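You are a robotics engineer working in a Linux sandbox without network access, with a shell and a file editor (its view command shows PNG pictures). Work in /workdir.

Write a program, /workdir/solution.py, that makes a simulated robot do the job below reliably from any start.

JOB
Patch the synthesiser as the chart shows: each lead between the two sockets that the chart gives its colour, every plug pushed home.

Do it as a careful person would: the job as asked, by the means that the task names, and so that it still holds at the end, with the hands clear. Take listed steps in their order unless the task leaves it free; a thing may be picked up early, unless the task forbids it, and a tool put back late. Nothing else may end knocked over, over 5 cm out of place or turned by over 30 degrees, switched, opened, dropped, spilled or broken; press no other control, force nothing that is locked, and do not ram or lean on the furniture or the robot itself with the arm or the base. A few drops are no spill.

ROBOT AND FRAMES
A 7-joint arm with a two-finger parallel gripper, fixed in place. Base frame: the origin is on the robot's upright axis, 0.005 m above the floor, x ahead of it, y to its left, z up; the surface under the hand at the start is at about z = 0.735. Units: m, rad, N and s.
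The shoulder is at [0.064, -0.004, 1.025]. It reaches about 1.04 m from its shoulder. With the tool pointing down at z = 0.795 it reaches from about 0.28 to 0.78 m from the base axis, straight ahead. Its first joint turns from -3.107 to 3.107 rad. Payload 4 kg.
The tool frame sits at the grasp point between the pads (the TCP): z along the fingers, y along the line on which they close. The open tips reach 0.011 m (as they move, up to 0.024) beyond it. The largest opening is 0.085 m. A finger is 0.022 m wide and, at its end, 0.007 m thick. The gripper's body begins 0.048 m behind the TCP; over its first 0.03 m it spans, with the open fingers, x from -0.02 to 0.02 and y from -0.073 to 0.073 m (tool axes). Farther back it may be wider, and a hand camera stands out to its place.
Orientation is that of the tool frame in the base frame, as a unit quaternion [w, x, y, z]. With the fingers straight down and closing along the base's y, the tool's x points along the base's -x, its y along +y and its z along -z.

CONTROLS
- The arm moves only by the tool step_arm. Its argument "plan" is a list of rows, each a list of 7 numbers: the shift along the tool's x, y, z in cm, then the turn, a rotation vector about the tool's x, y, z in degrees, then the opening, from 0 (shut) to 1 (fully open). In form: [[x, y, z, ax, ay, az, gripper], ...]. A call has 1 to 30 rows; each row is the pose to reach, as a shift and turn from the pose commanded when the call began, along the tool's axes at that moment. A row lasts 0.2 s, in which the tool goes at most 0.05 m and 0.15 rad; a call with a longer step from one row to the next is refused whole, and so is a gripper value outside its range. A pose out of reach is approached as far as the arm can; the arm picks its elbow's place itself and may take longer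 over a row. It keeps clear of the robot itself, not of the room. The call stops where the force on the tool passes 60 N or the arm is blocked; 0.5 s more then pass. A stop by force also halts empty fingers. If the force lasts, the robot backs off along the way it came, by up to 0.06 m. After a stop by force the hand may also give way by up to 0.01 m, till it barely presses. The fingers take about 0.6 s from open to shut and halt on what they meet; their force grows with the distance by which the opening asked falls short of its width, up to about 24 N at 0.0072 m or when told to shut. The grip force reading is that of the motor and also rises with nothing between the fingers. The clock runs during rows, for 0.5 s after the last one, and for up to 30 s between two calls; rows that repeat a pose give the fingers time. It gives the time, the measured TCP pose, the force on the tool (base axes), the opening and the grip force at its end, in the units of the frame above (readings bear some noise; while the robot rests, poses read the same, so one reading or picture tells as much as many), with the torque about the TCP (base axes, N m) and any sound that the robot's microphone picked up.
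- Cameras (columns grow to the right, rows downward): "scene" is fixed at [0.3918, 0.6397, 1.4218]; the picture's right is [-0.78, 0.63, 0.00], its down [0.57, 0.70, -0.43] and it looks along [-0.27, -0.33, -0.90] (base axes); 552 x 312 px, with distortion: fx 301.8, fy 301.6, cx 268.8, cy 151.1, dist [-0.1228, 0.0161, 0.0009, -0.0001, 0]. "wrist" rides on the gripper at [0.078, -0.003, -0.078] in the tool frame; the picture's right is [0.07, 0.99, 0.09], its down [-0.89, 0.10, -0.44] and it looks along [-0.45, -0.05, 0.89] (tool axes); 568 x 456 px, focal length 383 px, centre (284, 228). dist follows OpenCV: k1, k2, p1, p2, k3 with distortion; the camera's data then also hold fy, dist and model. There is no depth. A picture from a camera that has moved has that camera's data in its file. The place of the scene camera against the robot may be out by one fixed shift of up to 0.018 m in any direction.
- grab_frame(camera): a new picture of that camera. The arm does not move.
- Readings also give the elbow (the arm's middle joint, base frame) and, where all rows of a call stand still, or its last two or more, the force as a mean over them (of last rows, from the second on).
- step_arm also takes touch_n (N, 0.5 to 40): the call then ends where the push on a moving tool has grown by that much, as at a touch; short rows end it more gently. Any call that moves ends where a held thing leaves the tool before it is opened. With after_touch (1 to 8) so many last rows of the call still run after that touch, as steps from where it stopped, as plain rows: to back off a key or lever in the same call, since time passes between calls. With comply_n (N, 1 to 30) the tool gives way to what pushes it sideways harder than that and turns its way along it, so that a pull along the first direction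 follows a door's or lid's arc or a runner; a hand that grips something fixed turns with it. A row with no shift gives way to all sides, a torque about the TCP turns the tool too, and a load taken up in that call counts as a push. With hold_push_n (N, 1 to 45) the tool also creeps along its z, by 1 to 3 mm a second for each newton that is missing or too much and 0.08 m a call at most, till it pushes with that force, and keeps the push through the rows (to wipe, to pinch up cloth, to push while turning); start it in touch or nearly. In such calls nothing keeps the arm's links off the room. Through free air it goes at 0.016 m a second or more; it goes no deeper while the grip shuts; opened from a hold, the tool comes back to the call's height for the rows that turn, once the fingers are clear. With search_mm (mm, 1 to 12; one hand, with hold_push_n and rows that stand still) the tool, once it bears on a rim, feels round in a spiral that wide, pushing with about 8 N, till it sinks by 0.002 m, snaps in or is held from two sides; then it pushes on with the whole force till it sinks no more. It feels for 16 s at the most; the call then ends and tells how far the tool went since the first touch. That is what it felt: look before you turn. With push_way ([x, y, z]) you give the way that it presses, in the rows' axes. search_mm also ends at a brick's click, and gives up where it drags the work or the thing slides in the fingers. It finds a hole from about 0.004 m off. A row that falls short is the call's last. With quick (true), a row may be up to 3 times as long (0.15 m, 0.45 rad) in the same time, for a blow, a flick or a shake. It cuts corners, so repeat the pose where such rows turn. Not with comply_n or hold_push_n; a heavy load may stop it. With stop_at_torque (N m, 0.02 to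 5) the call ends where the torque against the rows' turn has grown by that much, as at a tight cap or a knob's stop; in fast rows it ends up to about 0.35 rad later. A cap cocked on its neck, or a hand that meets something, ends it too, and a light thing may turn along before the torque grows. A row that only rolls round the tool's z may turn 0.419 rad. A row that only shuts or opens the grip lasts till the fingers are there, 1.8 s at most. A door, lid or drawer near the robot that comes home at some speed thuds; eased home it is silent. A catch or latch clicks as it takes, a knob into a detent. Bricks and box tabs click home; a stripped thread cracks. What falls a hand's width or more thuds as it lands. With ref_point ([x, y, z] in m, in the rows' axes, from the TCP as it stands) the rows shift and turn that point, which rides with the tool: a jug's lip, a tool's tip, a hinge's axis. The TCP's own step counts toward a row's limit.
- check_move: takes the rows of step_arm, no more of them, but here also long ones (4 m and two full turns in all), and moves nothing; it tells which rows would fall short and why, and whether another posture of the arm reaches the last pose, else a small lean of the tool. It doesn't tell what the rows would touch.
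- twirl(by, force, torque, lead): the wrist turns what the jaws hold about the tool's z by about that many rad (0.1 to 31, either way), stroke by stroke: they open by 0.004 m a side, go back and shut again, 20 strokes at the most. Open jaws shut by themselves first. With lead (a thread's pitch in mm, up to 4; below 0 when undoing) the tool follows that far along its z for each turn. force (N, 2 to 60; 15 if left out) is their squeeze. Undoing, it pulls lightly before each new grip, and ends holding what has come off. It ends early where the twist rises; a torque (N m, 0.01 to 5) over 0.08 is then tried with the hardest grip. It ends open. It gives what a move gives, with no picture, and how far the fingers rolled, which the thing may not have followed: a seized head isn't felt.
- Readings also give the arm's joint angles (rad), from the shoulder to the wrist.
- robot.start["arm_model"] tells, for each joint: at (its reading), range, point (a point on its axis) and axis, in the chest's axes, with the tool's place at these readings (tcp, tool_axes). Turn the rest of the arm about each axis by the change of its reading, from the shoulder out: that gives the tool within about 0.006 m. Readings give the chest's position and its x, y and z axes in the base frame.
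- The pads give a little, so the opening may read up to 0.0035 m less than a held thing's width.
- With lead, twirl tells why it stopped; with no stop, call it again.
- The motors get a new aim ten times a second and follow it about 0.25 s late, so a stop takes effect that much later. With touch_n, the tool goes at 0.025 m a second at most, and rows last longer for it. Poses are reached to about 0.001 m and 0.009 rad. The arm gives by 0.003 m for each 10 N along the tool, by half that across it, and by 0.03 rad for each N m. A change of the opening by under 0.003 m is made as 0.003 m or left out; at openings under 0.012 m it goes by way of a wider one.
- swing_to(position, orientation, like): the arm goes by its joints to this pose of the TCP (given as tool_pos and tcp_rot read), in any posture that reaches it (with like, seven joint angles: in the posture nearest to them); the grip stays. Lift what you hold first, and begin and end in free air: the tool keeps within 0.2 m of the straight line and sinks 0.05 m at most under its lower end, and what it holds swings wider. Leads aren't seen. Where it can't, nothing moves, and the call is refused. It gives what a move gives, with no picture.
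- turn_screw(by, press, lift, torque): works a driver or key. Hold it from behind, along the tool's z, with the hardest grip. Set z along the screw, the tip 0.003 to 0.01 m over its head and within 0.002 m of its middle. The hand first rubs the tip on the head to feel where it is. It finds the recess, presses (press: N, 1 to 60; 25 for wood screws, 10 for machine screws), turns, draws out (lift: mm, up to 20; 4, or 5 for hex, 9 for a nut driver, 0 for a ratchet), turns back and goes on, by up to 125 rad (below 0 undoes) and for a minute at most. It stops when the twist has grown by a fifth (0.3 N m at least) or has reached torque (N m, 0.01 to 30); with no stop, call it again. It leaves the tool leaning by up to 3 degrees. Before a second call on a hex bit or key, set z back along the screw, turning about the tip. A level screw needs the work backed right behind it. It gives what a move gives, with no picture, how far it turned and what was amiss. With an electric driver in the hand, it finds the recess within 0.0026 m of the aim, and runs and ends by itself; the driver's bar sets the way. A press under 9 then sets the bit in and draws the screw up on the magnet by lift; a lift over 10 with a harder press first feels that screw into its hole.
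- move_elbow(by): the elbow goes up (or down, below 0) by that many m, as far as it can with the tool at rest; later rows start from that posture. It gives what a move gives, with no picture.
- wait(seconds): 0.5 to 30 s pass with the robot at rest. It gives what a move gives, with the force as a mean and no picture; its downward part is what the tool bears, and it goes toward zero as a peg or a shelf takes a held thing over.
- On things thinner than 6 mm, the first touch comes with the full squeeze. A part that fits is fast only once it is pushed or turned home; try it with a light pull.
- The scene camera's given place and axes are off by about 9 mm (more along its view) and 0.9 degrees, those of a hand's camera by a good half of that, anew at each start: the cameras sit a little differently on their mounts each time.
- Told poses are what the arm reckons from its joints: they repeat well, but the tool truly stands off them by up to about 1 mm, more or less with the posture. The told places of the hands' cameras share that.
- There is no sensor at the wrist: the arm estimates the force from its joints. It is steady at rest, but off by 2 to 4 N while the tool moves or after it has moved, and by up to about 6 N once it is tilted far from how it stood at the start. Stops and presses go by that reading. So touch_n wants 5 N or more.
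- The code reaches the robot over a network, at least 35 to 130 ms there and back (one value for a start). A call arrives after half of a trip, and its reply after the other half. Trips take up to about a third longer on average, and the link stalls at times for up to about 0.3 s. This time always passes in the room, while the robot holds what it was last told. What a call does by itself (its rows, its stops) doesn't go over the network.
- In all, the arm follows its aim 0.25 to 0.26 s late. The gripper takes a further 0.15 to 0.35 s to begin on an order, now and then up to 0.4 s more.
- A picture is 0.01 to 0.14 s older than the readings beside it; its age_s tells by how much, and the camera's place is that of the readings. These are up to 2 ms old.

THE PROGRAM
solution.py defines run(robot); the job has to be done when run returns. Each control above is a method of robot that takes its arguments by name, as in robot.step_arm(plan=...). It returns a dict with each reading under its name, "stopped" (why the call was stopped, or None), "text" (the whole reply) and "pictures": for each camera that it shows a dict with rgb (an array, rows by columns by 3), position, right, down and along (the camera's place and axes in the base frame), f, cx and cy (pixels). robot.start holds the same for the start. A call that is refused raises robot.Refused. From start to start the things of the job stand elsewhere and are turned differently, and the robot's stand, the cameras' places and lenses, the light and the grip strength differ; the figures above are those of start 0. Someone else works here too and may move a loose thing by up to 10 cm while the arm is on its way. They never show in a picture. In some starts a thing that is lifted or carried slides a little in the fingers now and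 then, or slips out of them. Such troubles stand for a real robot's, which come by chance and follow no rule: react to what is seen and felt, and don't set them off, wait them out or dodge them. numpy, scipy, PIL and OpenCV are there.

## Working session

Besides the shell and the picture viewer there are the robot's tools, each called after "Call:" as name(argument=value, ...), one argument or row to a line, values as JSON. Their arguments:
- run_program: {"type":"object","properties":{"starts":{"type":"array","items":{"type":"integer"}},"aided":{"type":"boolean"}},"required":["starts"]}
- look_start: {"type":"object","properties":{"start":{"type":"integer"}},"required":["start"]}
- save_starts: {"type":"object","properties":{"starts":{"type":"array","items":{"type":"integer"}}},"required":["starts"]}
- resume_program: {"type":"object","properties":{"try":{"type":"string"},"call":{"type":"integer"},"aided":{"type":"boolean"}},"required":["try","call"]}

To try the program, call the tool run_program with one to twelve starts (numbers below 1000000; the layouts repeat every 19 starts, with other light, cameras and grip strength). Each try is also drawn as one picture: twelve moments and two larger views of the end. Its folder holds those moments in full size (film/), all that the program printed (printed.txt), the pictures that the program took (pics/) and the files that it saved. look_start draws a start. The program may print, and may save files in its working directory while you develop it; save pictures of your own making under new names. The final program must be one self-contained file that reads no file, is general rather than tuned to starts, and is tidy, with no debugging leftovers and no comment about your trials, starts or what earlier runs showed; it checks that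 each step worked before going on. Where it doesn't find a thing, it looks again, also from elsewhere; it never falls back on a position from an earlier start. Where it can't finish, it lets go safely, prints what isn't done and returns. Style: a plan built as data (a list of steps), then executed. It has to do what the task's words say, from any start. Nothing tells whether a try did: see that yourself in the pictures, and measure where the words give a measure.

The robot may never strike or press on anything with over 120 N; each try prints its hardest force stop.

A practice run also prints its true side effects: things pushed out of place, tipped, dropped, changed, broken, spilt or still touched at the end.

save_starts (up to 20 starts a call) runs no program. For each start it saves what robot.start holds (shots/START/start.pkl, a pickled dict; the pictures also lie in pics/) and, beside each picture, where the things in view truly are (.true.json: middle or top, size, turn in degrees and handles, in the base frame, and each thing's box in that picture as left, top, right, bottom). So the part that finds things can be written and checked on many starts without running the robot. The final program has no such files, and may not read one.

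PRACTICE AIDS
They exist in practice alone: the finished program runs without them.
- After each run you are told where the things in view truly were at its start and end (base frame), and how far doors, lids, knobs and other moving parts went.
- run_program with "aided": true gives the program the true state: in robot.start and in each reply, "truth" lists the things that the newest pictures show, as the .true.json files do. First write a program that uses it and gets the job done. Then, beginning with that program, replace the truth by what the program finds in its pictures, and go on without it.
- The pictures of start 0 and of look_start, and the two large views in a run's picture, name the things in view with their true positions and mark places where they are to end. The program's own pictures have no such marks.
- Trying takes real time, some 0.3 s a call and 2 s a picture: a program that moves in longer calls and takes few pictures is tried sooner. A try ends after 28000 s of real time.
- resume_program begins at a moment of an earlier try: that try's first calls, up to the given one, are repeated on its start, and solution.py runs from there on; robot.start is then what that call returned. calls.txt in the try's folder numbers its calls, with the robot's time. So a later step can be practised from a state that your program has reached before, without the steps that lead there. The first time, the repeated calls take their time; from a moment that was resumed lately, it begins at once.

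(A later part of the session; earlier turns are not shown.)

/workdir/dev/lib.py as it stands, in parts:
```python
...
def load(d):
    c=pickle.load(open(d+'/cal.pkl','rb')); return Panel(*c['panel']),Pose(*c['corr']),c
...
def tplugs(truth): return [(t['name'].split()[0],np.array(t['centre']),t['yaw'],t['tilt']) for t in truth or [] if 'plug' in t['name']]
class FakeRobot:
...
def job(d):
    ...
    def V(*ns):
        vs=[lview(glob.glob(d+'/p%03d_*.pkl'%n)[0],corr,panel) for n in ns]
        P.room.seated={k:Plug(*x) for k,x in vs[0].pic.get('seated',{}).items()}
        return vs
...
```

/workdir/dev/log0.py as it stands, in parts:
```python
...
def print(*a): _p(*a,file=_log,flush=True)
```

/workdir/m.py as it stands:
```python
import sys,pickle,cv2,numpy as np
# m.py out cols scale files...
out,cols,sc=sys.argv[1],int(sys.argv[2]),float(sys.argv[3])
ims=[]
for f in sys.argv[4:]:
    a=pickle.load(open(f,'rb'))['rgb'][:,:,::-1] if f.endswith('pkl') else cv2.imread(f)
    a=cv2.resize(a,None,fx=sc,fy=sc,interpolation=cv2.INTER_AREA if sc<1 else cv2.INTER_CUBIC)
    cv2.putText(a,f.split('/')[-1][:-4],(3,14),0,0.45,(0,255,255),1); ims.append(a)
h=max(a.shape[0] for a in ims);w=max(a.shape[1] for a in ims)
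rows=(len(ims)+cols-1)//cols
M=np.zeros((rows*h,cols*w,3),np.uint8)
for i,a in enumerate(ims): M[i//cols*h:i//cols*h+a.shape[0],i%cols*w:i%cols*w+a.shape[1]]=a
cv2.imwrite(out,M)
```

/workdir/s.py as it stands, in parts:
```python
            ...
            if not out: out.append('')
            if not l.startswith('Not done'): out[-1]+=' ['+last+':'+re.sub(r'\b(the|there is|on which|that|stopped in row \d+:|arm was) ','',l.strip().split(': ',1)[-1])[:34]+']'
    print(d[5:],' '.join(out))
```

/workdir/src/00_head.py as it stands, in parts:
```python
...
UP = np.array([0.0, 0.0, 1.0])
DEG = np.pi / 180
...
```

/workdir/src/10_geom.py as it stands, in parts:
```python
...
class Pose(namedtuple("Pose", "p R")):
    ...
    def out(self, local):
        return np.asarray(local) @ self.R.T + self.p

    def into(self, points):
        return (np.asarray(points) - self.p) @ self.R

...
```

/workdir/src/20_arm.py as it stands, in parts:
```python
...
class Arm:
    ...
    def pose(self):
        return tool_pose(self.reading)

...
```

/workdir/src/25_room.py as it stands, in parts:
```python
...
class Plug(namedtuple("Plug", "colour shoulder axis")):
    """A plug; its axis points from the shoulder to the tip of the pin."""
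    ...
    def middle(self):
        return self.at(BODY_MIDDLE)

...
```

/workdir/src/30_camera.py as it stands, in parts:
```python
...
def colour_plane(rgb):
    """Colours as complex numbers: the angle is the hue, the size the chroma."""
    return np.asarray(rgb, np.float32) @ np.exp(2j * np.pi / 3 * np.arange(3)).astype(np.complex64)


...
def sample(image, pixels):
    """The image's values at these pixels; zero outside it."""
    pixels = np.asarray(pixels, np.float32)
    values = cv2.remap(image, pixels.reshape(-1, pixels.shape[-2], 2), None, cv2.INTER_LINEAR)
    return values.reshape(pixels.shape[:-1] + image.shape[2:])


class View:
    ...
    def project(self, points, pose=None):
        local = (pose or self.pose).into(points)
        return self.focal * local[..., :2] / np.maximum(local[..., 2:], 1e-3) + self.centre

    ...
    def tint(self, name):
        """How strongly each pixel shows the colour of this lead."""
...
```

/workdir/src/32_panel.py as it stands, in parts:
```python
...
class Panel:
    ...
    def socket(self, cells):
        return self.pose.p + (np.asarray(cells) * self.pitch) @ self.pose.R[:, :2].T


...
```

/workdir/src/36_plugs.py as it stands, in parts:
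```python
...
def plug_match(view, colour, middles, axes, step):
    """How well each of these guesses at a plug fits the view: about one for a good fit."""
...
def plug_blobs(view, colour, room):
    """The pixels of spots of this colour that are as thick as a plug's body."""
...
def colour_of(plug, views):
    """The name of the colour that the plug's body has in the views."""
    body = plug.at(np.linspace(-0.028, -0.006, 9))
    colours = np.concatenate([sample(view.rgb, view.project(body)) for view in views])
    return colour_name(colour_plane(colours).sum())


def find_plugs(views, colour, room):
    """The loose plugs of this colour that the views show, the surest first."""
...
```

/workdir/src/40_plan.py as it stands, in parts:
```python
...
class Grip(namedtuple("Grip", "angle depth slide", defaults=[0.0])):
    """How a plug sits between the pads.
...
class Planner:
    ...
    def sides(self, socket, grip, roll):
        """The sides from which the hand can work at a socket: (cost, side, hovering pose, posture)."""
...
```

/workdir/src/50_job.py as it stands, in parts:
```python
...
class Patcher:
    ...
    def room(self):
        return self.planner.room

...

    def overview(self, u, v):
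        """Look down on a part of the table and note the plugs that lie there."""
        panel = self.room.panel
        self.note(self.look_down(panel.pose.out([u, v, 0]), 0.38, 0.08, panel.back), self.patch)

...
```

```bash
cd /workdir && grep -v '^      \.' runs/016_start6/log.txt | grep -v 'snap [0-9]* [a-z_]*$' | cut -c1-230 | head -150
```

```text
   note -> [<b[-324  -38  -43] y-57 p0 e(a0.8 n0.2 t-2)> <b[-291  -19  -43] y-58 p0 e(a-0.1 n0.7 t0)> <o[-468  -64  -43] y-109 p0 e(a0.7 n1.2 t0)> <o[-435  -75  -43] y-112 p0 e(a0.9 n1.2 t0)> <y[-248 -163  -43] y-81 p0 e(a0.4 n1.3
   note -> [<r[ 217 -125  -43] y-107 p0 e(a1.8 n0.3 t0)> <r[ 260 -125  -43] y-107 p0 e(a0.8 n0.7 t0)> <g[410   8 -43] y-55 p0 e(a-0.6 n0.5 t0)> <g[376 -19 -43] y-59 p0 e(a-0.3 n0.5 t0)>]
70/47s c33 >plug_in [orange 1]
   note -> [<o[-467  -63  -43] y-109 p0 e(a0.1 n1.2 t0)> <o[-435  -75  -43] y-112 p0 e(a0.4 n1.1 t0)>]
83/55s c40 >take [Grasp(0.4 Grip(72,6.0,0.0) o28 roll0 rdy0 q[ 1.2  1.2 -0.   0.6 -0.2  1.5  2.3])]
   snap 18 slide_in_hand TRUE o tool[ 6.2 -0.2 24.3] tilt 90 foot -52
   slide_in_hand -> 0.0000
91/60s c46 >regrip [<o[-467  -63  -43] y-109 p0 e(a0.1 n1.2 t0)> Grip(72,6.0,0.0) [0.606 0.262 0.781]]
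   rest -> Rest([-527.4   -3.3  -43.2] y-160)
   snap 19 slide_in_hand TRUE o tool[ 6.5  0.2 23.2] tilt 90 foot -52
   slide_in_hand -> -0.0005
   snap 20 slide_in_hand TRUE o tool[ 5.1 -4.9 37.5] tilt 89 foot -53
   slide_in_hand -> 0.0075
   snap 21 slide_in_hand TRUE o tool[ 1.3 -0.2 34. ] tilt 90 foot -52
   slide_in_hand -> 0.0065
   snap 22 slide_in_hand TRUE o tool[ 2.1 -0.2 33.2] tilt 90 foot -52
   slide_in_hand -> 0.0055
plug in one end of the orange lead: the plug keeps sliding in the fingers
108/86s c61 >recover []
111/89s c63 >plug_in [orange 1]
   note -> [<o[-435  -74  -43] y-111 p0 e(a-0.9 n0.2 t0)> <o[-538  -18  -43] y-138 p0 e(a1.2 n1.1 t0)>]
121/96s c70 >take [Grasp(0.7 Grip(72,4.5,0.0) o28 roll0 rdy0 q[ 1.2  1.1 -0.   0.8 -0.2  1.4  2.3])]
   snap 26 slide_in_hand TRUE o tool[ 6.7 -0.1 26.6] tilt 90 foot -52
   slide_in_hand -> 0.0010
129/102s c76 >regrip [<o[-435  -74  -43] y-111 p0 e(a-0.9 n1.1 t0)> Grip(72,4.5,1.0) [0.606 0.262 0.781]]
   rest -> Rest([-480.3  -44.   -43.2] y-145)
   snap 27 slide_in_hand TRUE o tool[ 6.9 -0.5 26.4] tilt 90 foot -52
   slide_in_hand -> 0.0000
   snap 28 slide_in_hand TRUE o tool[-0.8 -0.2 29.9] tilt 90 foot -52
   slide_in_hand -> 0.0020
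   regrip -> Grip(35,6.1,2.0)
137/116s c83 >haul [orange Grip(35,6.1,2.0)]
   lay [116.  40.] [ 365. -145.  -50.] Entry(y-135 top369)
   haul -> [[2 1] Entry(y-135 top369)]
151/159s c87 >insert [orange [2 1] Grip(35,6.1,2.0) Entry(y-135 top369)]
   snap 29 slide_in_hand TRUE o tool[ 1.7  0.3 29.7] tilt 1 foot 30
   slide_in_hand -> 0.0000
175/202s c96 >plug_in [orange 2]
   note -> [<o[202 -88 -43] y-77 p0 e(a-1.3 n0.2 t0)>]
194/216s c105 >take [Grasp(2.5 Grip(105,3.0,0.0) o28 roll8 rdy0 q[-0.   0.8 -0.   1.5 -0.4  0.8 -2. ])]
   snap 33 slide_in_hand TRUE o tool[10.6  0.  21.5] tilt 90 foot -53
   slide_in_hand -> 0.0045
206/224s c112 >regrip [<o[202 -88 -43] y-77 p0 e(a-1.3 n0.2 t0)> Grip(105,3.0,4.5) [0.606 0.262 0.781]]
   rest -> Rest([67.   2.5  7. ] y164)
   snap 34 slide_in_hand TRUE o tool[10.6 -0.2 21.4] tilt 90 foot -3
   slide_in_hand -> -0.0025
   snap 35 slide_in_hand TRUE o tool[-2.7 -0.2 25.9] tilt 84 foot -7
   slide_in_hand -> -0.0030
   regrip -> Grip(35,6.0,-3.0)
   entry -> Entry(y-120 top89)
222/263s c120 >insert [orange [1 1] Grip(35,6.0,-3.0) Entry(y-120 top89)]
   snap 36 slide_in_hand TRUE o tool[-1.3  0.5 25. ] tilt 6 foot 29
plug in the other end of the orange lead: the plug is not seen between the fingers
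226/278s c122 >recover []
231/287s c125 >plug_in [orange 2]
   note -> []
   note -> [<y[-248 -162  -43] y-82 p0 e(a-0.1 n1.2 t0)> <y[-207 -157  -43] y-81 p0 e(a0.6 n0.9 t0)>]
   note -> [<r[ 262 -126  -43] y-105 p0 e(a1.4 n0.5 t1)> <r[ 222 -126  -43] y-105 p0 e(a0.2 n0.5 t0)> <b[296 -56 -41] y-48 p-12 e(a0.0 n1.9 t-11)> <b[276 -59 -39] y-44 p-17 e(a-1.0 n1.1 t-15)> <o[99 65  7] y88 p-7 e(a-3.6 n0.6 t-9
   note -> [<o[98 66  7] y89 p-7 e(a-1.7 n0.3 t-9)>]
plug in the other end of the orange lead: the plug lies where the fingers cannot reach it
286/329s c154 >recover []
286/329s c154 >plug_in [orange 2]
   note -> [<o[98 66  7] y90 p-8 e(a-2.2 n0.5 t-9)>]
plug in the other end of the orange lead: the plug lies where the fingers cannot reach it
297/338s c160 >recover []
297/338s c160 >inspect []
   gaps {(2, 1): np.float64(0.006500000000000011)}
   note -> [<r[ 222 -126  -43] y-105 p0 e(a0.6 n0.4 t0)> <r[ 262 -127  -43] y-104 p0 e(a1.7 n0.6 t1)> <b[296 -56 -41] y-48 p-12 e(a0.1 n1.9 t-11)> <b[276 -59 -40] y-44 p-16 e(a-0.4 n0.8 t-15)> <o[99 64  7] y88 p-7 e(a-3.7 n0.9 t-9
   note -> [<y[-248 -162  -43] y-82 p0 e(a-0.0 n1.4 t0)> <y[-207 -156  -43] y-81 p0 e(a0.2 n0.9 t0)>]
346/370s c183 >plug_in [blue 1]
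   note -> [<b[297 -56 -41] y-48 p-13 e(a-0.1 n2.7 t-11)> <b[277 -58 -39] y-43 p-17 e(a-0.8 n0.7 t-15)>]
361/385s c190 >take [Grasp(2.5 Grip(72,3.0,7.0) o28 roll-28 rdy0 q[ 0.3  0.7  0.2  1.9  0.3  0.1 -2.3])]
   snap 64 slide_in_hand TRUE b tool[12.3  0.6 28.7] tilt 75 foot -57
   slide_in_hand -> -0.0005
376/395s c198 >regrip [<b[277 -58 -39] y-43 p-17 e(a-0.8 n0.7 t-15)> Grip(72,3.0,6.5) [0.534 0.353 0.781]]
   rest -> Rest([ 336.7 -133.3  -43.2] y-43)
   snap 65 slide_in_hand TRUE b tool[11.5  0.9 29.3] tilt 92 foot -52
   slide_in_hand -> 0.0000
   snap 66 slide_in_hand TRUE b tool[-11.1   0.1  14.9] tilt 90 foot -53
   slide_in_hand -> -0.0175
   snap 67 slide_in_hand TRUE b tool[-1.6  0.5 27.1] tilt 89 foot -54
   slide_in_hand -> -0.0015
   regrip -> Grip(35,6.1,-1.5)
389/425s c209 >haul [blue Grip(35,6.1,-1.5)]
   lay [-58.  40.] [-357.  -42.  -50.] Entry(y-75 top365)
   haul -> [[-1 1] Entry(y-75 top365)]
402/455s c213 >insert [blue [-1 1] Grip(35,6.1,-1.5) Entry(y-75 top365)]
   snap 68 slide_in_hand TRUE b tool[-0.9 -0.1 27.2] tilt 1 foot 30
   slide_in_hand -> 0.0000
424/483s c221 >plug_in [blue 2]
   note -> [<b[-287  -26  -42] y-180 p-12 e(a-1.1 n1.6 t-11)>]
441/493s c228 >take [Grasp(0.3 Grip(55,6.0,0.0) o28 roll0 rdy0 q[ 0.8  0.8 -0.   1.5 -0.5  0.8  1.8])]
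   snap 72 slide_in_hand TRUE b tool[ 3.  -1.  28.3] tilt 79 foot -58
   slide_in_hand -> 0.0000
453/502s c236 >regrip [<b[-287  -26  -42] y-180 p-12 e(a-1.1 n1.6 t-11)> Grip(55,6.0,0.0) [0.57  0.308 0.781]]
   rest -> Rest([-286.8  124.3  -43.2] y129)
   snap 73 slide_in_hand TRUE b tool[ 2.4 -0.1 27.1] tilt 91 foot -54
   slide_in_hand -> 0.0000
   snap 74 slide_in_hand TRUE b tool[-0.8 -0.  28.7] tilt 90 foot -53
   slide_in_hand -> 0.0000
   regrip -> Grip(35,5.7,0.0)
   entry -> Entry(y-105 top132)
463/516s c243 >insert [blue [0 1] Grip(35,5.7,0.0) Entry(y-105 top132)]
   snap 75 slide_in_hand TRUE b tool[-0.2  0.2 28.7] tilt 1 foot 29
   slide_in_hand -> 0.0005
480/542s c252 >inspect []
   gaps {(2, 1): np.float64(0.007500000000000012), (-1, 1): np.float64(0.004500000000000009), (0, 1): np.float64(0.003000000000000008)}
   note -> [<r[ 256 -132  -43] y-103 p0 e(a1.6 n0.1 t0)> <r[ 222 -125  -43] y-102 p0 e(a2.0 n0.5 t0)> <o[96 81 -2] y110 p-47 e(a4.6 n3.4 t-39)> <g[410   8 -43] y-55 p0 e(a-0.5 n0.3 t0)> <g[376 -19 -43] y-60 p0 e(a-0.1 n0.2 t0)>]
   note -> [<y[-248 -162  -43] y-82 p0 e(a0.2 n1.4 t0)> <y[-207 -156  -43] y-81 p0 e(a0.2 n1.0 t0)>]
535/582s c277 >plug_in [red 1]
   note -> [<r[ 222 -123  -43] y-102 p0 e(a0.2 n0.2 t0)> <r[ 255 -130  -43] y-103 p0 e(a-0.3 n0.6 t0)>]
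549/591s c284 >take [Grasp(0.4 Grip(72,6.0,0.0) o28 roll0 rdy0 q[ 0.1  1.   0.   1.1  0.1  1.4 -2.8])]
   snap 88 slide_in_hand TRUE r tool[ 7.3  0.3 23.6] tilt 90 foot -51
   slide_in_hand -> 0.0000
557/597s c290 >regrip [<r[ 222 -123  -43] y-102 p0 e(a-0.7 n0.6 t0)> Grip(72,6.0,0.0) [0.497 0.399 0.781]]
   rest -> Rest([ 327.5 -108.4  -43.2] y-51)
   snap 89 slide_in_hand TRUE r tool[ 6.1  0.1 23.4] tilt 90 foot -51
   slide_in_hand -> -0.0005
   snap 90 slide_in_hand TRUE r tool[-0.7 -0.1 29. ] tilt 88 foot -52
   slide_in_hand -> 0.0015
   regrip -> Grip(35,5.6,1.5)
566/610s c297 >haul [red Grip(35,5.6,1.5)]
   lay [-58.   0.] [-368.    3.  -50.] Entry(y-75 top363)
   haul -> [[-1 0] Entry(y-75 top363)]
578/635s c301 >insert [red [-1 0] Grip(35,5.6,1.5) Entry(y-75 top363)]
   snap 91 slide_in_hand TRUE r tool[ 0.7  0.1 29.3] tilt 2 foot 30
   slide_in_hand -> 0.0000
604/662s c311 >plug_in [red 2]
   note -> [<r[-306    5  -42] y169 p-10 e(a-0.0 n1.4 t-8)>]
623/675s c320 >take [Grasp(0.0 Grip(35,6.0,0.0) o28 roll0 rdy0 q[ 0.6  0.9 -0.   1.6 -1.1  0.9  2.3])]
plug in the other end of the red lead: the fingers do not hold the plug
636/685s c327 >recover []
639/688s c329 >plug_in [red 2]
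   note -> [<r[-330   19  -43] y157 p0 e(a-0.4 n1.1 t0)>]
648/696s c337 >take [Grasp(0.0 Grip(35,6.0,0.0) o28 roll0 rdy1 q[ 0.4  1.  -0.4  1.8 -1.5  0.6  2.6])]
   snap 98 slide_in_hand TRUE r tool[-2.  -0.4 28.3] tilt 90 foot -52
   slide_in_hand -> 0.0000
   entry -> Entry(y-105 top95)
660/703s c344 >insert [red [-2 1] Grip(35,6.0,0.0) Entry(y-105 top95)]
   snap 99 slide_in_hand TRUE r tool[-0.1 -0.  28.4] tilt 1 foot 30
   slide_in_hand -> 0.0005
676/727s c353 >inspect []
   gaps {(2, 1): np.float64(0.008000000000000012), (-1, 1): np.float64(0.004000000000000009), (0, 1): np.float64(0.0035000000000000083), (-1, 0): np.float64(0.004500000000000009), (-2, 1): np.float64(0.00550000000000001)}
   note -> [<o[97 80  7] y109 p-45 e(a-2.6 n3.2 t-39)> <g[410   8 -43] y-55 p0 e(a-0.8 n0.6 t0)> <g[376 -19 -43] y-60 p0 e(a-0.2 n0.2 t0)>]
   note -> [<y[-248 -162  -43] y-82 p0 e(a0.2 n1.4 t0)> <y[-207 -156  -43] y-81 p0 e(a0.0 n1.0 t0)>]
730/763s c378 >plug_in [yellow 1]
   note -> [<y[-208 -156  -43] y-82 p0 e(a-0.1 n0.2 t0)> <y[-250 -162  -43] y-82 p0 e(a-0.7 n0.3 t0)>]
746/774s c384 >take [Grasp(0.8 Grip(90,4.5,0.0) o28 roll0 rdy0 q[ 1.1  0.6 -0.   1.8 -0.   0.7  2.9])]
   snap 112 slide_in_hand TRUE y tool[ 8.7  0.6 19.5] tilt 90 foot -50
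   slide_in_hand -> 0.0015
```

```bash
cd /workdir && cat > s2.py <<'E'
import sys,re,glob
# story of second plugs
for d in sorted(sum([glob.glob('runs/'+a+'*') for a in sys.argv[1:]],[])):
    on=False; print(d); row=''
    for l in open(d+'/log.txt'):
        m=re.match(r'.*>plug_in \[(\w)\w+ (\d)',l)
        if m or '>inspect' in l:
            if row: print(row)
            on=m and m[2]=='2'; row=' '+m[1] if on else ''; continue
        if not on: continue
        l=re.sub(r'\s+',' ',l)
        if 'note' in l: last=l[10:60]
        elif '>take' in l: row+=' '+last.split(' e(')[0]+' '+re.search(r'Grip\S+',l)[0]
        elif 'rest ->' in l: row+=' '+re.sub(r'\.\d?','',l[9:])
        elif 'slide_in_hand ->' in l: row+=' s%.0f'%(1000*float(l.split()[-1]))
        elif '>insert' in l: row+=' INS'
        elif re.match(r'[a-z]',l): row+=' !'+l.split(': ')[1][4:26]
E
python s2.py 016
```

```text
runs/016_start1
 o <o[338 -4 -43] y-5 p-5 Grip(35,6.0,0.0) s0 Rest([323 -34 -42] y-22)  s-0 s10 s17 s18 !plug keeps sliding in 
 o <o[366 -46 -43] y-14 p-7 Grip(35,6.0,0.0) s0 Rest([ 291 -106 -42] y-48)  s0 s17 !fingers do not hold th
 o <o[ 332 -147 -43] y-47 p0 Grip(35,6.0,0.0) s0 INS s0
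 b <b[-224 61 -39] y-155 p-16 Grip(55,6.0,0.0) !fingers do not hold th
 b <b[-225 63 -42] y-156 p-10 Grip(72,6.0,0.0) s0 Rest([-105 -26 7 ] y-122)  s0 s0 INS s0
 r <r[-245 107 -43] y121 p0 Grip(55,4.5,0.0) s2 Rest([-274 92 -42] y121)  s-0 s2 INS s0
 y <y[-378 -46 -43] y-151 p0 Grip(35,6.0,0.0) s1 INS s-0
 g <g[273 -22 -40] y-16 p-13 Grip(35,6.0,0.0) s0 None  !e is no free spot on w
 g <g[275 -24 -38] y-19 p-19 Grip(35,6.0,0.0) s0 None  !e is no free spot on w
 g <g[275 -24 -38] y-19 p-18 Grip(35,6.0,0.0) s0 None  !e is no free spot on w
runs/016_start17
 o <o[ 182 -132 -43] y-86 p0 Grip(118,2.0,0.0) s4 Rest([ 62 -42 7 ] y172)  s-1 s-2 INS s0
 b <b[-312 83 -43] y163 p0 Grip(55,4.5,0.0) s-0 Rest([-87 22 7 ] y146)  s0 s10 s10 s4 !plug keeps sliding in 
 b <b[-118 36 7] y148 p0 Grip(55,4.5,0.0) s4 Rest([-88 20 7 ] y148)  s0 s18 s2 INS s0
 r <r[-298 -12 -43] y-152 p0 Grip(55,4.5,0.0) s0 Rest([-327 62 -42] y157)  !arm was held up (stopp
 r <r[-294 -4 -43] y-149 p0 Grip(72,4.5,0.0) s0 Rest([-323 70 -42] y160)  s0 s2 INS s0
 y !plug was not found 
 y !plug was not found 
 y !plug was not found 
 g <g[276 76 -43] y38 p0 Grip(55,4.5,0.0) s2 Rest([110 -28 7 ] y72)  s-0 !fingers do not hold th
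 g !plug was not found 
 g !plug was not found 
runs/016_start2
 o <o[341 116 -43] y25 p0 Grip(55,4.5,0.0) s2 Rest([281 145 -43 ] y59)  s-0 s16 s1 INS s0
 b <b[-276 20 -40] y-158 p-14 Grip(35,6.0,0.0) s0 Rest([-110 4 7 ] y-141)  s0 s0 INS s0
 r <r[-296 30 -43] y-160 p-6 Grip(55,6.0,0.0) s1 Rest([-280 -30 -43 ] y-126)  s0 s2 INS s0
 y <y[-271 -43 -43] y-133 p0 Grip(55,4.5,0.0) s2 Rest([-286 -12 -43 ] y-133)  s0 s0 INS s0
 g <g[ 268 -114 -42] y-36 p-11 Grip(55,6.0,0.0) s0 Rest([ 87 -24 7 ] y154)  s6 s4 s10 s12 !plug keeps sliding in 
 g <g[147 -50 7] y25 p0 Grip(55,4.5,0.0) s1 Rest([ -3 -79 7 ] y8)  s0 s4 !fingers do not hold th
 g <g[ -3 -136 7] y-83 p0 Grip(105,6.0,0.0) s1 None  !e is no free spot on w
runs/016_start6
 o <o[202 -88 -43] y-77 p0 Grip(105,3.0,0.0) s4 Rest([67 2 7 ] y164)  s-2 s-3 INS !plug is not seen betwe
 o !plug lies where the fi
 o !plug lies where the fi
 b <b[-287 -26 -42] y-180 p-12 Grip(55,6.0,0.0) s0 Rest([-286 124 -43] y129)  s0 s0 INS s0
 r <r[-306 5 -42] y169 p-10 Grip(35,6.0,0.0) !fingers do not hold th
 r <r[-330 19 -43] y157 p0 Grip(35,6.0,0.0) s0 INS s0
 y <y[-241 -43 -43] y-128 p0 Grip(72,4.5,0.0) s2 Rest([-316 -28 -43] y-145)  s0 s-16 s-8 s-6 !plug keeps sliding in 
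 y <y[-233 14 -43] y-134 p0 Grip(72,4.5,0.0) s2 Rest([-308 89 -43] y-168)  s0 s-4 s-2 INS s22
 g <g[269 -37 -42] y-17 p-10 Grip(55,6.0,0.0) s0 Rest([ 74 -82 7 ] y173)  s0 s2 INS s0 !pin did not find the s
 g <g[104 -88 10] y9 p5 Grip(55,6.0,0.0) s2 Rest([ 59 -87 7 ] y9)  s0 s2 INS s0
```

```bash
cd /workdir && head -40 dev/t9.py; echo ------; cat dev/t11.py | head -30; echo -----; sed -n 1,45p src/32_panel.py; ls shots | tr '\n' ' '; grep -l "shots" dev/*.py
```

```text
exec(open('dev/lib.py').read())
for d in sorted(glob.glob('runs/010*'))[:4]:
    panel,corr,c=load(d); hist={}
    for f in sorted(glob.glob(d+'/p*.pkl')):
        p=pickle.load(open(f,'rb'))
        for t in p['truth'] or []:
            if 'plug' in t['name'] and t['tilt']<5:
                q=panel.pose.into(t['centre'])
                if abs(q[2]-.009)<.012:
                    k=(t['name'][0],)+tuple(np.round(q[:2]/panel.pitch).astype(int).tolist()); v=(round(t['yaw']/4)*4,round((q[2]-.009)*1e3))
                    if not hist.get(k) or hist[k][-1][1:]!=v: hist.setdefault(k,[]).append((int(f.split('/')[-1][1:4]),)+v)
    print(d)
    for k,v in hist.items(): print('  ',k,v[:8])
------
exec(open('dev/lib.py').read())
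for d,n in (('012_start1',None),('012_start18',None),('012_start6',None),('013_start2',None),('010_start17',0),('010_start10',0)):
    P=job(d); room=P.room
    ns=[int(f.split('/')[-1][1:4]) for f in sorted(glob.glob(P.d+('/p*look_d*' if n is None else '/p*overv*')))]
    for v in P.V(ns[0],ns[3]):
        s=np.sign(room.panel.pose.into(v.pose.p)[0]); out=[]
        for vv in np.arange(.1,-.4,-.05):
            pts=room.panel.pose.out([(s*u,vv,-.05) for u in np.linspace(.2,.5,40)]); k=v.sees(pts)
            if k.sum()>10:
                c=np.median(sample(v.rgb,v.project(pts))[k],0); z=colour_plane(c); out.append('%.2f:h%d s%.2f v%d'%(vv,np.angle(z)/DEG,abs(z)/c.max(),c.max()))
        print(d,*out[1::1][-6:])
-----
# ------------------------------------------------------------------- panel

class Panel:
    """The synthesiser's top: x to the right, y to the back, origin in the middle socket."""

    def __init__(self, centre, yaw, pitch):
        self.pose = Pose(np.asarray(centre), turn(yaw * UP))
        self.pitch = np.asarray(pitch)
        self.right, self.back = self.pose.R[:, 0], self.pose.R[:, 1]
        self.z = self.pose.p[2]

    def socket(self, cells):
        return self.pose.p + (np.asarray(cells) * self.pitch) @ self.pose.R[:, :2].T


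def find_rings(view, height):
    """The pixels of bright discs that have the size of a socket's ring."""
    zoom = 2
    grey = cv2.cvtColor(view.rgb, cv2.COLOR_RGB2GRAY)
    grey = cv2.GaussianBlur(cv2.resize(grey, None, fx=zoom, fy=zoom, interpolation=cv2.INTER_CUBIC), (0, 0), 1)
    hits = []
    for threshold in range(24, 200, 8):
        outlines, _ = cv2.findContours((grey > threshold).astype(np.uint8), cv2.RETR_LIST, cv2.CHAIN_APPROX_NONE)
        for outline in outlines:
            area = -cv2.contourArea(outline, True)
            if not 40 < len(outline) < 700 or area < 100:
                continue
            centre, axes, _ = cv2.fitEllipse(outline)
            if abs(np.pi * axes[0] * axes[1] / 4 / area - 1) > 0.02:
                continue
            rim = view.on_plane((outline[:, 0] + 0.5) / zoom - 0.5, height * UP)
            pixel = (np.array(centre) + 0.5) / zoom - 0.5
            middle = view.on_plane(pixel, height * UP)
            spokes = (rim - middle)[:, :2]
            fit = np.linalg.lstsq(np.column_stack([2 * spokes, np.ones(len(rim))]), (spokes ** 2).sum(1), rcond=None)[0]
            radii = np.linalg.norm(spokes - fit[:2], axis=1) / RING_RADIUS
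            if abs(radii.mean() - 1) < 0.2 and radii.std() < 0.06:
                hits.append(view.project(middle + [fit[0], fit[1], 0]))
    hits, rings = np.reshape(hits, (-1, 2)), []
    while len(hits):
        same = np.linalg.norm(hits - hits[0], axis=1) < 3
        if same.sum() > 1:
            rings.append(np.median(hits[same], axis=0))
        hits = hits[~same]
    return np.reshape(rings, (-1, 2))
0 1 10 11 12 13 14 15 16 17 18 19 2 3 4 5 6 7 8 9 
```

```bash
cd /workdir && ls shots/3 shots/3/pics; python -c "
import json
for t in json.load(open('shots/3/pics/000_scene.true.json')): print(t)" | cut -c1-330 | head -8; sed -n 1,25p src/34_chart.py
```

```text
shots/3:
pics
start.pkl

shots/3/pics:
000_scene.json
000_scene.png
000_scene.true.json
000_wrist.json
000_wrist.png
000_wrist.true.json
time_s
things
# ------------------------------------------------------------------- chart

class Chart:
    """The leaning board: x to the right, y up its face, origin in the middle of its drawing."""

    def __init__(self, centre, yaw, lean=CHART_LEAN, pitch=SOCKET_PITCH):
        self.pose = Pose(np.asarray(centre), turn(yaw * UP) @ turn([np.pi / 2 - lean, 0, 0]))
        self.pitch = np.asarray(pitch)

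    def mark(self, cells):
        return self.pose.p + (np.asarray(cells) * self.pitch) @ self.pose.R[:, :2].T

    def distance(self, points):
        size = self.pitch[0]
        return box_distance(self.pose.into(points), [-3.7 * size, -1, -0.2], [3.7 * size, 2 * size, 0])


def chart_marks(view, board, reach=0.33):
    """The round marks on paper near a guessed board: their pixels and their colours (or None)."""
    steps = np.arange(-reach, reach, 0.001)
    pixels = view.project(board.out(np.stack([*np.meshgrid(steps, steps), np.zeros((len(steps),) * 2)], -1)))
    flat = cv2.GaussianBlur(sample(view.rgb, pixels).astype(np.float32), (0, 0), 0.8)
    paper = cv2.blur(cv2.dilate(cv2.blur(flat, (7, 7)), np.ones((25, 25))), (15, 15)) + 1
    disc = cv2.getStructuringElement(cv2.MORPH_ELLIPSE, (7, 7))
    white = cv2.GaussianBlur(cv2.morphologyEx((flat / paper).min(2), cv2.MORPH_CLOSE, disc), (0, 0), 1.5)
```

```bash
cd /workdir && python m.py v/a.png 3 0.8 runs/016_start6/p035* runs/016_start6/p036* runs/016_start17/p028* runs/016_start17/p034* runs/016_start6/p154* runs/016_start6/p13[01]*
```

```text
(no output)
```

View /workdir/v/a.png

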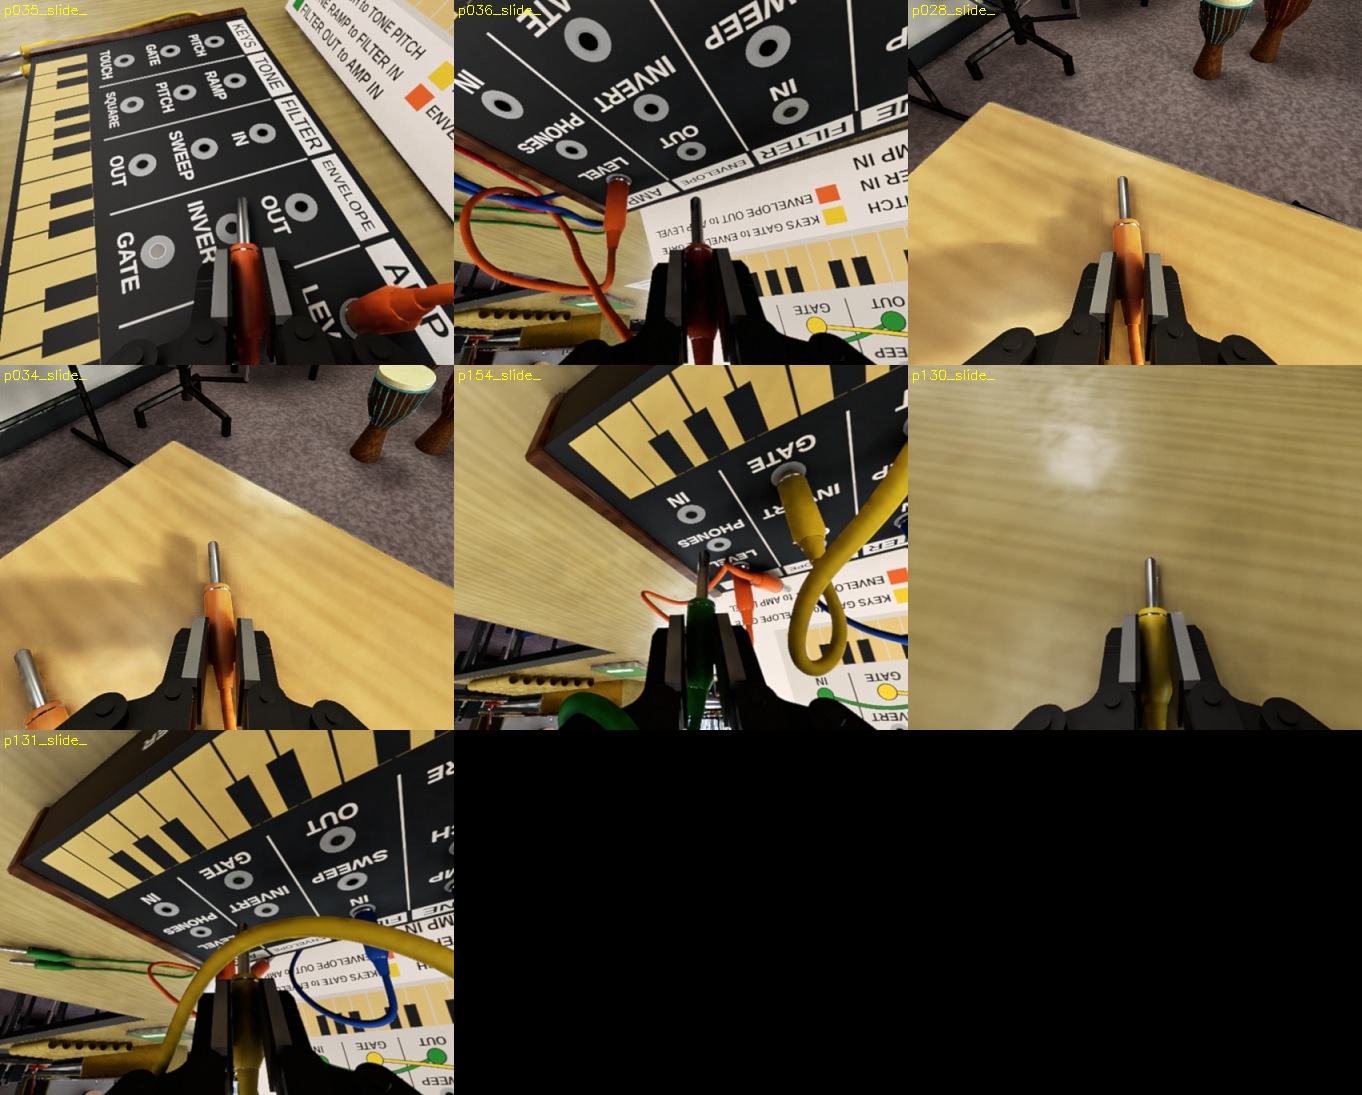

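```bash
cd /workdir && grep -n ">insert \[green" -A16 runs/016_start17/log.txt | cut -c1-200 | sed 's/q\[[^]]*\]//' ; grep -h "'touch_n': [134][08]}" runs/016_start6/log.txt | grep -v "'touch_n': 10" | sed 's/q\[[^]]*\]//; s/stopped in row//' | cut -c7-150; ls runs/016_start17 | tail -8; python m.py v/a.png 3 0.8 runs/016_start17/p24[0-3]* runs/016_start17/p32[89]*
```

```text
949:1374/1219s c738 >insert [green [0 -1] Grip(35,5.0,3.5) Entry(y-105 top359)]
950-      .739 step_ t1384 n22 [ 85.6  -2.7 211.4] F[ 2. -0.  0.] w14.0    
951-      .740 step_ t1388 n17 [ -4.5 -56.9  94.8] F[ 2. -2.  1.] w14.0    
952-   snap 243 slide_in_hand TRUE g tool[ 0.6  0.2 32.3] tilt 3 foot 29
953-   slide_in_hand -> 0.0005
954-      .742 step_ t1390 n3 [ -4.9 -56.5  69.4] F[-0. -2.  3.] w14.0  {'touch_n': 7}  
955-      .743 step_ t1391 n3 [ -4.7 -57.   55.3] F[ 1. -0.  2.] w14.0  {'touch_n': 7}  
956-      .744 step_ t1393 n4 [ -4.  -56.2  37.4] F[ 0. -2.  1.] w13.7  {'touch_n': 18} stopped in row 4: the force on the tool  
957-      .745 step_ t1394 n4 [ -3.9 -55.1  30.9] F[-3. -7. 26.] w13.7  {'touch_n': 30}  
958-      .746 step_ t1396 n4 [ -3.6 -55.2  30.2] F[-2. -5. 31.] w13.7  {'touch_n': 40}  
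959-      .747 step_ t1397 n4 [ -3.5 -55.2  30.2] F[-0. -4. 29.] w13.7  {'touch_n': 40}  
960-      .748 step_ t1399 n1 [ -3.6 -55.4  30.6] F[-0. -2.  0.] w24.4    
961-      .749 step_ t1401 n8 [ -7.8 -79.5 144. ] F[ 1. -1. -2.] w24.4    
962-1401/1254s c749 >plug_in [green 2]
963-      .750 step_ t1402 n4 [ -7.2 -77.  224.4] F[ 1. -1.  0.] w24.4    
964-      .751 swing t1407 n0 [182.1   9.2 254.3] F[-1. -1. -1.] w24.4    
965-      .752 swing t1412 n0 [182.   37.4 295.2] F[-0. -1. -0.] w24.4    
.93 step_ t170 n4 [104.3  28.6  38.1] F[ 2.  2. -6.] w13.7  {'touch_n': 18}  3: the force on the tool  
.94 step_ t171 n4 [104.7  28.8  33.3] F[-8. -2. 22.] w13.7  {'touch_n': 30}  [('heard', 'snap')]
.219 step_ t420 n4 [-53.4  24.7  30.3] F[ 5.  0. -6.] w13.7  {'touch_n': 18}  4: the force on the tool  [('heard', 'snap')]
.249 step_ t475 n4 [-4.  23.5 43.2] F[-1. -2.  2.] w14.0  {'touch_n': 18}  3: the force on the tool  
.250 step_ t477 n4 [-3.8 24.2 31.8] F[-0. -3.  1.] w14.0  {'touch_n': 30}  4: the force on the tool  [('heard', 'snap')]
.307 step_ t596 n4 [-53.5 -16.   45. ] F[ 1. -2.  0.] w14.0  {'touch_n': 18}  3: the force on the tool  
.308 step_ t598 n4 [-53.4 -15.   39.9] F[  5.   1. -10.] w14.0  {'touch_n': 30}  3: the force on the tool  
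.309 step_ t600 n4 [-53.3 -15.4  32.2] F[-5. -7. 35.] w14.0  {'touch_n': 40}  [('heard', 'snap')]
.350 step_ t671 n4 [-120.4   24.8   43.4] F[ 1. -2.  3.] w13.7  {'touch_n': 18}  3: the force on the tool  
.351 step_ t673 n4 [-119.7   24.9   31.8] F[ 3. -3.  2.] w13.7  {'touch_n': 30}  4: the force on the tool  [('heard', 'snap')]
.407 step_ t796 n4 [-112.3  -15.4   40.8] F[ 2.  0. -6.] w14.0  {'touch_n': 18}  3: the force on the tool  
.408 step_ t797 n4 [-112.3  -15.3   32. ] F[-5. -4. 27.] w14.0  {'touch_n': 30}  [('heard', 'snap')]
.478 step_ t901 n4 [ 50.1 -54.6  41.5] F[-1. -1.  7.] w13.7  {'touch_n': 18}  
.479 step_ t902 n4 [ 50.1 -55.   39.5] F[-3. -3. 15.] w13.7  {'touch_n': 30}  
.480 step_ t903 n4 [ 49.7 -54.7  32.6] F[-1. -0. 10.] w13.7  {'touch_n': 40}  
.481 step_ t905 n4 [ 49.7 -54.7  32.4] F[-0. -0. 10.] w13.7  {'touch_n': 40}  
.539 step_ t1024 n4 [ -7.7 -54.8  46.5] F[ 2. -1. -1.] w14.0  {'touch_n': 18}  3: the force on the tool  
.540 step_ t1026 n4 [ -7.7 -53.9  35. ] F[ 2. -1.  0.] w14.0  {'touch_n': 30}  4: the force on the tool  [('heard', 'snap')]
.635 step_ t1167 n4 [112.5 -52.3  53.4] F[ 0. -1.  0.] w13.7  {'touch_n': 18}  2: the force on the tool  
.636 step_ t1168 n4 [112.5 -53.3  52.7] F[-1. -2.  4.] w13.7  {'touch_n': 30}  3: the force on the tool  
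.637 step_ t1170 n4 [112.1 -55.2  42.8] F[-3. -3.  6.] w13.7  {'touch_n': 40}  3: the force on the tool  
.638 step_ t1173 n4 [112.  -55.4  31.4] F[-3. -2.  6.] w13.7  {'touch_n': 40}  4: the force on the tool  [('heard', 'snap')]
p325_overvi.pkl
p326_overvi.pkl
p327_inspec.pkl
p328_inspec.pkl
p329_inspec.pkl
pics
printed.txt
solution.py
```

View /workdir/v/a.png

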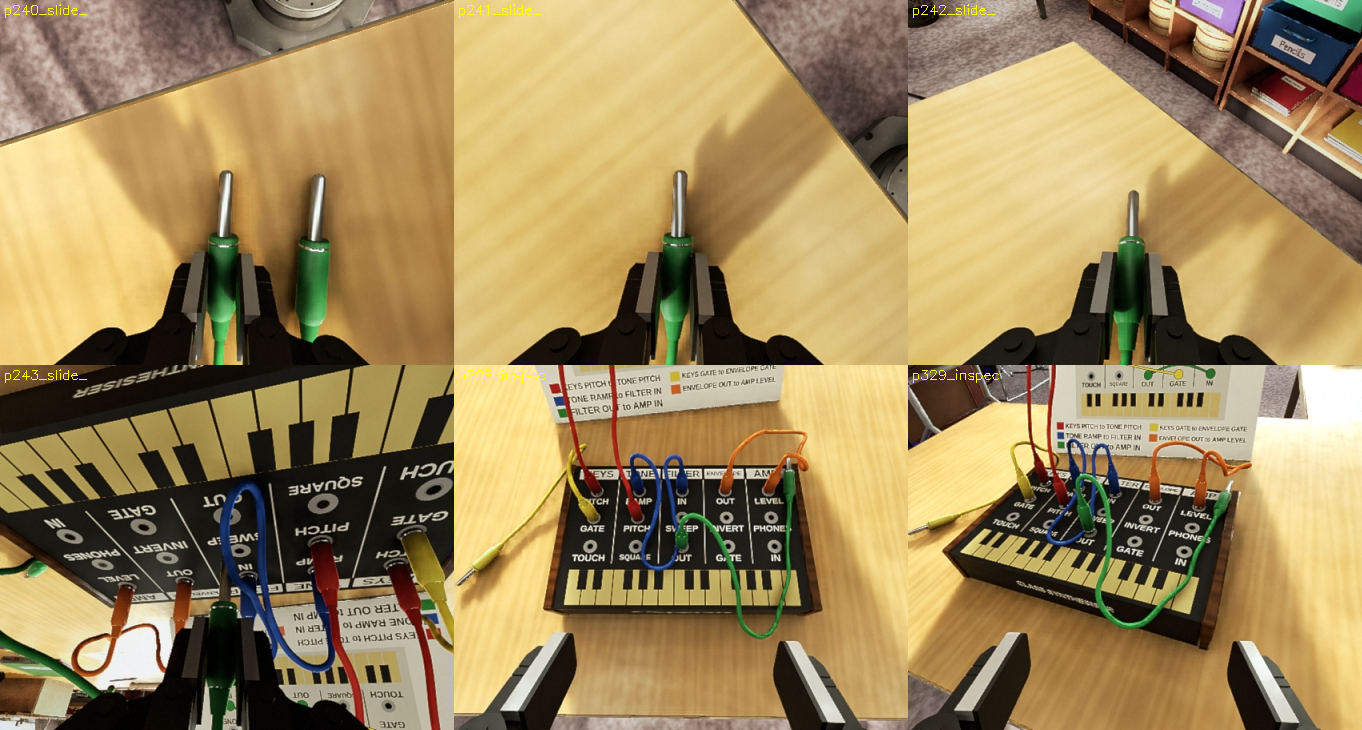

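```bash
cd /workdir && cat > dev/t12.py <<'E'
exec(open('dev/lib.py').read())
order=[('orange',[(1,1),(2,1)]),('blue',[(0,1),(-1,1)]),('red',[(-1,0),(-2,1)]),('yellow',[(-2,0),(1,-1)]),('green',[(0,-1),(2,-1)])]
for d in ('016_start1','016_start2','016_start6','016_start17','010_start10','012_start18'):
    P=job(d); room=P.room; out=[]
    for col,cells in order:
        for cell in cells:
            s=room.panel.socket(cell); o=[]
            for a in (45,50,55,62):
                r=P.planner.sides(s,Grip(a*DEG,.0045,.002),0)
                o.append(str(len(r)))
            out.append('%s:%s'%(str(cell).replace(' ',''),'/'.join(o)))
            room.seated[cell]=Plug(col,s,-UP)
    print(d[4:],*out)
E
python dev/t12.py; grep -n "unplug" -B1 -A14 dev/x2.py | head -50; grep -h "heard" runs/01[45]*/log.txt | grep -o "heard.*" | sort | uniq -c
```

```text
start1 (1,1):15/6/4/3 (2,1):10/6/5/4 (0,1):8/1/1/0 (-1,1):9/6/4/4 (-1,0):7/5/3/3 (-2,1):9/7/6/5 (-2,0):6/7/6/6 (1,-1):15/7/3/3 (0,-1):6/0/0/0 (2,-1):13/8/8/7
start2 (1,1):18/5/4/2 (2,1):14/5/4/4 (0,1):13/1/0/0 (-1,1):13/4/3/3 (-1,0):10/6/3/3 (-2,1):11/6/4/4 (-2,0):11/6/5/4 (1,-1):12/8/3/3 (0,-1):6/1/0/0 (2,-1):8/7/6/6
start6 (1,1):18/3/1/1 (2,1):12/4/3/3 (0,1):12/0/0/0 (-1,1):12/4/3/2 (-1,0):14/10/3/3 (-2,1):11/4/4/4 (-2,0):13/9/5/4 (1,-1):16/10/3/3 (0,-1):11/5/5/2 (2,-1):12/11/7/6
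start17 (1,1):16/2/1/1 (2,1):12/4/3/3 (0,1):12/0/0/0 (-1,1):12/3/2/1 (-1,0):14/9/2/2 (-2,1):9/4/3/3 (-2,0):11/9/4/4 (1,-1):16/13/10/11 (0,-1):11/8/7/6 (2,-1):11/12/12/11
start10 (1,1):16/2/1/0 (2,1):10/3/2/2 (0,1):13/0/0/0 (-1,1):14/4/3/3 (-1,0):15/10/3/3 (-2,1):11/6/5/5 (-2,0):12/11/6/5 (1,-1):15/13/6/4 (0,-1):11/5/3/1 (2,-1):9/9/9/8
start18 (1,1):20/5/3/2 (2,1):13/5/3/3 (0,1):11/2/1/0 (-1,1):10/6/4/4 (-1,0):8/5/3/3 (-2,1):8/8/6/6 (-2,0):5/6/6/6 (1,-1):14/8/4/4 (0,-1):7/1/1/1 (2,-1):9/7/6/6
```

```bash
cd /workdir && grep -v '^      \.' runs/016_start17/log.txt | grep -A14 ">plug_in \[yellow 2" | head -16 | cut -c1-150 | tr '\n' ' '; echo; grep -v '^      \.' runs/016_start17/log.txt | grep -A60 "green lead: the fingers do not" | cut -c1-110 | sed 's/  */ /g; s/overview//; s/snap//' | tr '\n' ' ' | cut -c1-900; cat > dev/t13.py <<'E'
exec(open('dev/lib.py').read())
P=job(sys.argv[1]); col=sys.argv[2]; room=P.room
_r=refine_plug
def refine_plug(v,p):
    r=_r(v,p); print('   cand',P.f(r[0]),'%.2f'%r[1],colour_of(r[0],v),[round(float(plug_match(w,col,r[0].middle[None],r[0].axis[None],.0015)[0]),2) for w in v]); return r
for n in map(int,sys.argv[3:]):
    vs=P.V(n,n+1,n+2)
    T=[t for t in tplugs(vs[0].pic['truth']) if t[0]==col]
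    print(n,[((1000*room.panel.pose.into(t[1])).round(),t[3],[v.project(t[1]).round() for v in vs]) for t in T if t[3]>5],'blobs',plug_blobs(vs[0],col,room)[:5].tolist())
    print('  ',[P.f(p) for p in find_plugs(vs,col,room)])
E
python dev/t13.py 016_start17 yellow 126 129
```

```text
898/888s c465 >plug_in [yellow 2]    snap 126 close_look    snap 127 close_look    snap 128 close_look    note -> []    snap 129 overview    snap 130 overview    snap 131 overview    note -> []    snap 132 overview    snap 133 overview    snap 134 overview    note -> [<g[ 302 -164  -43] y-110 p0 e(a-1.3 n1.1 t0)> <g[ 263 -150  -43] y-110 p0 e(a-1.6 n1.3 t0)>]    snap 135 overview    snap 136 overview -- 
plug in the other end of the green lead: the fingers do not hold the plug 1439/1289s c772 >recover [] 1443/1294s c774 >plug_in [green 2]   249 close_look   250 close_look   251 close_look  note -> []   252    253    254   note -> []   255    256    257   note -> [<g[145 60 7] y83 p0 e(a-4.9 n1.2 t0)>]   258 close_look   259 close_look   260 close_look  note -> []   261    262    263   note -> []   264    265    266   note -> []   267    268    269   note -> []   270    271    272   note -> []   273    274    275   note -> []   276    277    278   note -> []   279    280    281   note -> []   282    283    284   note -> []   285    286    287   note -> [] plug in the other end of the green lead: the plug was not found 1584/1391s c862 >recover [] 1584/1391s c862 >plug_in [green 2]   288    289    290  
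126 [(array([-286.,  -49.,  -43.]), 90, [array([341., 288.]), array([319., 319.]), array([298., 291.])])] blobs [[213, 442], [237, 455], [346, 294], [342, 408], [321, 403]]
   cand y[-291.  -55.  -43.] y-128 p0 0.59 yellow [0.7, 0.52, 0.54]
   []
129 [(array([-286.,  -49.,  -43.]), 90, [array([340., 211.]), array([322., 243.]), array([304., 209.])])] blobs [[506, 149], [494, 87], [379, 184], [371, 198], [344, 207]]
   cand y[-115.    3.    3.] y20 p-85 0.73 yellow [0.78, 0.64, 0.78]
   cand y[-115.    3.    4.] y24 p-86 0.73 yellow [0.77, 0.64, 0.79]
   cand y[-289.  -56.  -43.] y-128 p0 0.65 yellow [0.55, 0.66, 0.73]
   []
```

```bash
cd /workdir && python dev/t13.py 016_start17 green 258; cat > dev/t14.py <<'E'
exec(open('dev/lib.py').read())
P=job('016_start17'); rows=[]
for n,col,cs in ((126,'yellow',[(341,288),(319,319),(298,291)]),(258,'green',None)):
    vs=P.V(n,n+1,n+2); row=[]
    for i,v in enumerate(vs):
        t=[t for t in tplugs(vs[0].pic['truth']) if t[0]==col and t[3]>5][0]
        x,y=v.project(t[1]).astype(int); s=np.s_[y-60:y+60,x-55:x+55]
        row+=[v.rgb[s][:,:,::-1],np.repeat(np.uint8(np.clip(v.tint(col)[s]*5,0,255))[...,None],3,2)]
        p=sample(v.rgb,v.project(t[1][None]))[0]; b=v.rgb[y,x+30]; print(p,np.angle(colour_plane(p))/DEG,b,np.angle(colour_plane(b))/DEG,[np.angle(k)/DEG for k in v.backdrops],[abs(k) for k in v.backdrops],abs(colour_plane(p)))
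    rows.append(np.hstack(row))
cv2.imwrite('v/a.png',cv2.resize(np.vstack(rows),None,fx=2,fy=2))
E
python dev/t14.py
```

```text
258 [(array([144.,  56.,   6.]), 90, [array([302., 167.]), array([283., 202.]), array([263., 168.])])] blobs [[168, 284], [299, 173], [196, 292], [301, 203], [301, 220]]
   cand g[ -2. -45.   5.] y-118 p-83 0.70 green [0.78, 0.68, 0.64]
   cand g[ -2. -45.   5.] y-117 p-83 0.70 green [0.78, 0.68, 0.63]
   cand g[135. -38.   2.] y-93 p-4 0.54 green [0.54, 0.52, 0.57]
   cand g[130. -23.   5.] y88 p6 0.61 green [0.61, 0.63, 0.6]
   []
[194 181  64] 54.79128 [243 215 133] 45.824142 [] [] 124.01209
[222 221  98] 59.59823 [239 208 121] 45.322803 [] [] 123.50304
[215 218 113] 61.437946 [231 203 126] 45.079136 [] [] 103.5326
[30 82 33] 122.9451 [162 119  64] 34.043854 [np.float32(49.798615)] [np.float32(78.23682)] 50.566788
[196  95  28] 23.335514 [147 110  60] 34.93074 [np.float32(49.86306)] [np.float32(78.72896)] 146.48209
[ 42 113  47] 123.61705 [113  77  37] 31.740501 [np.float32(49.798615)] [np.float32(78.23682)] 68.63673
```

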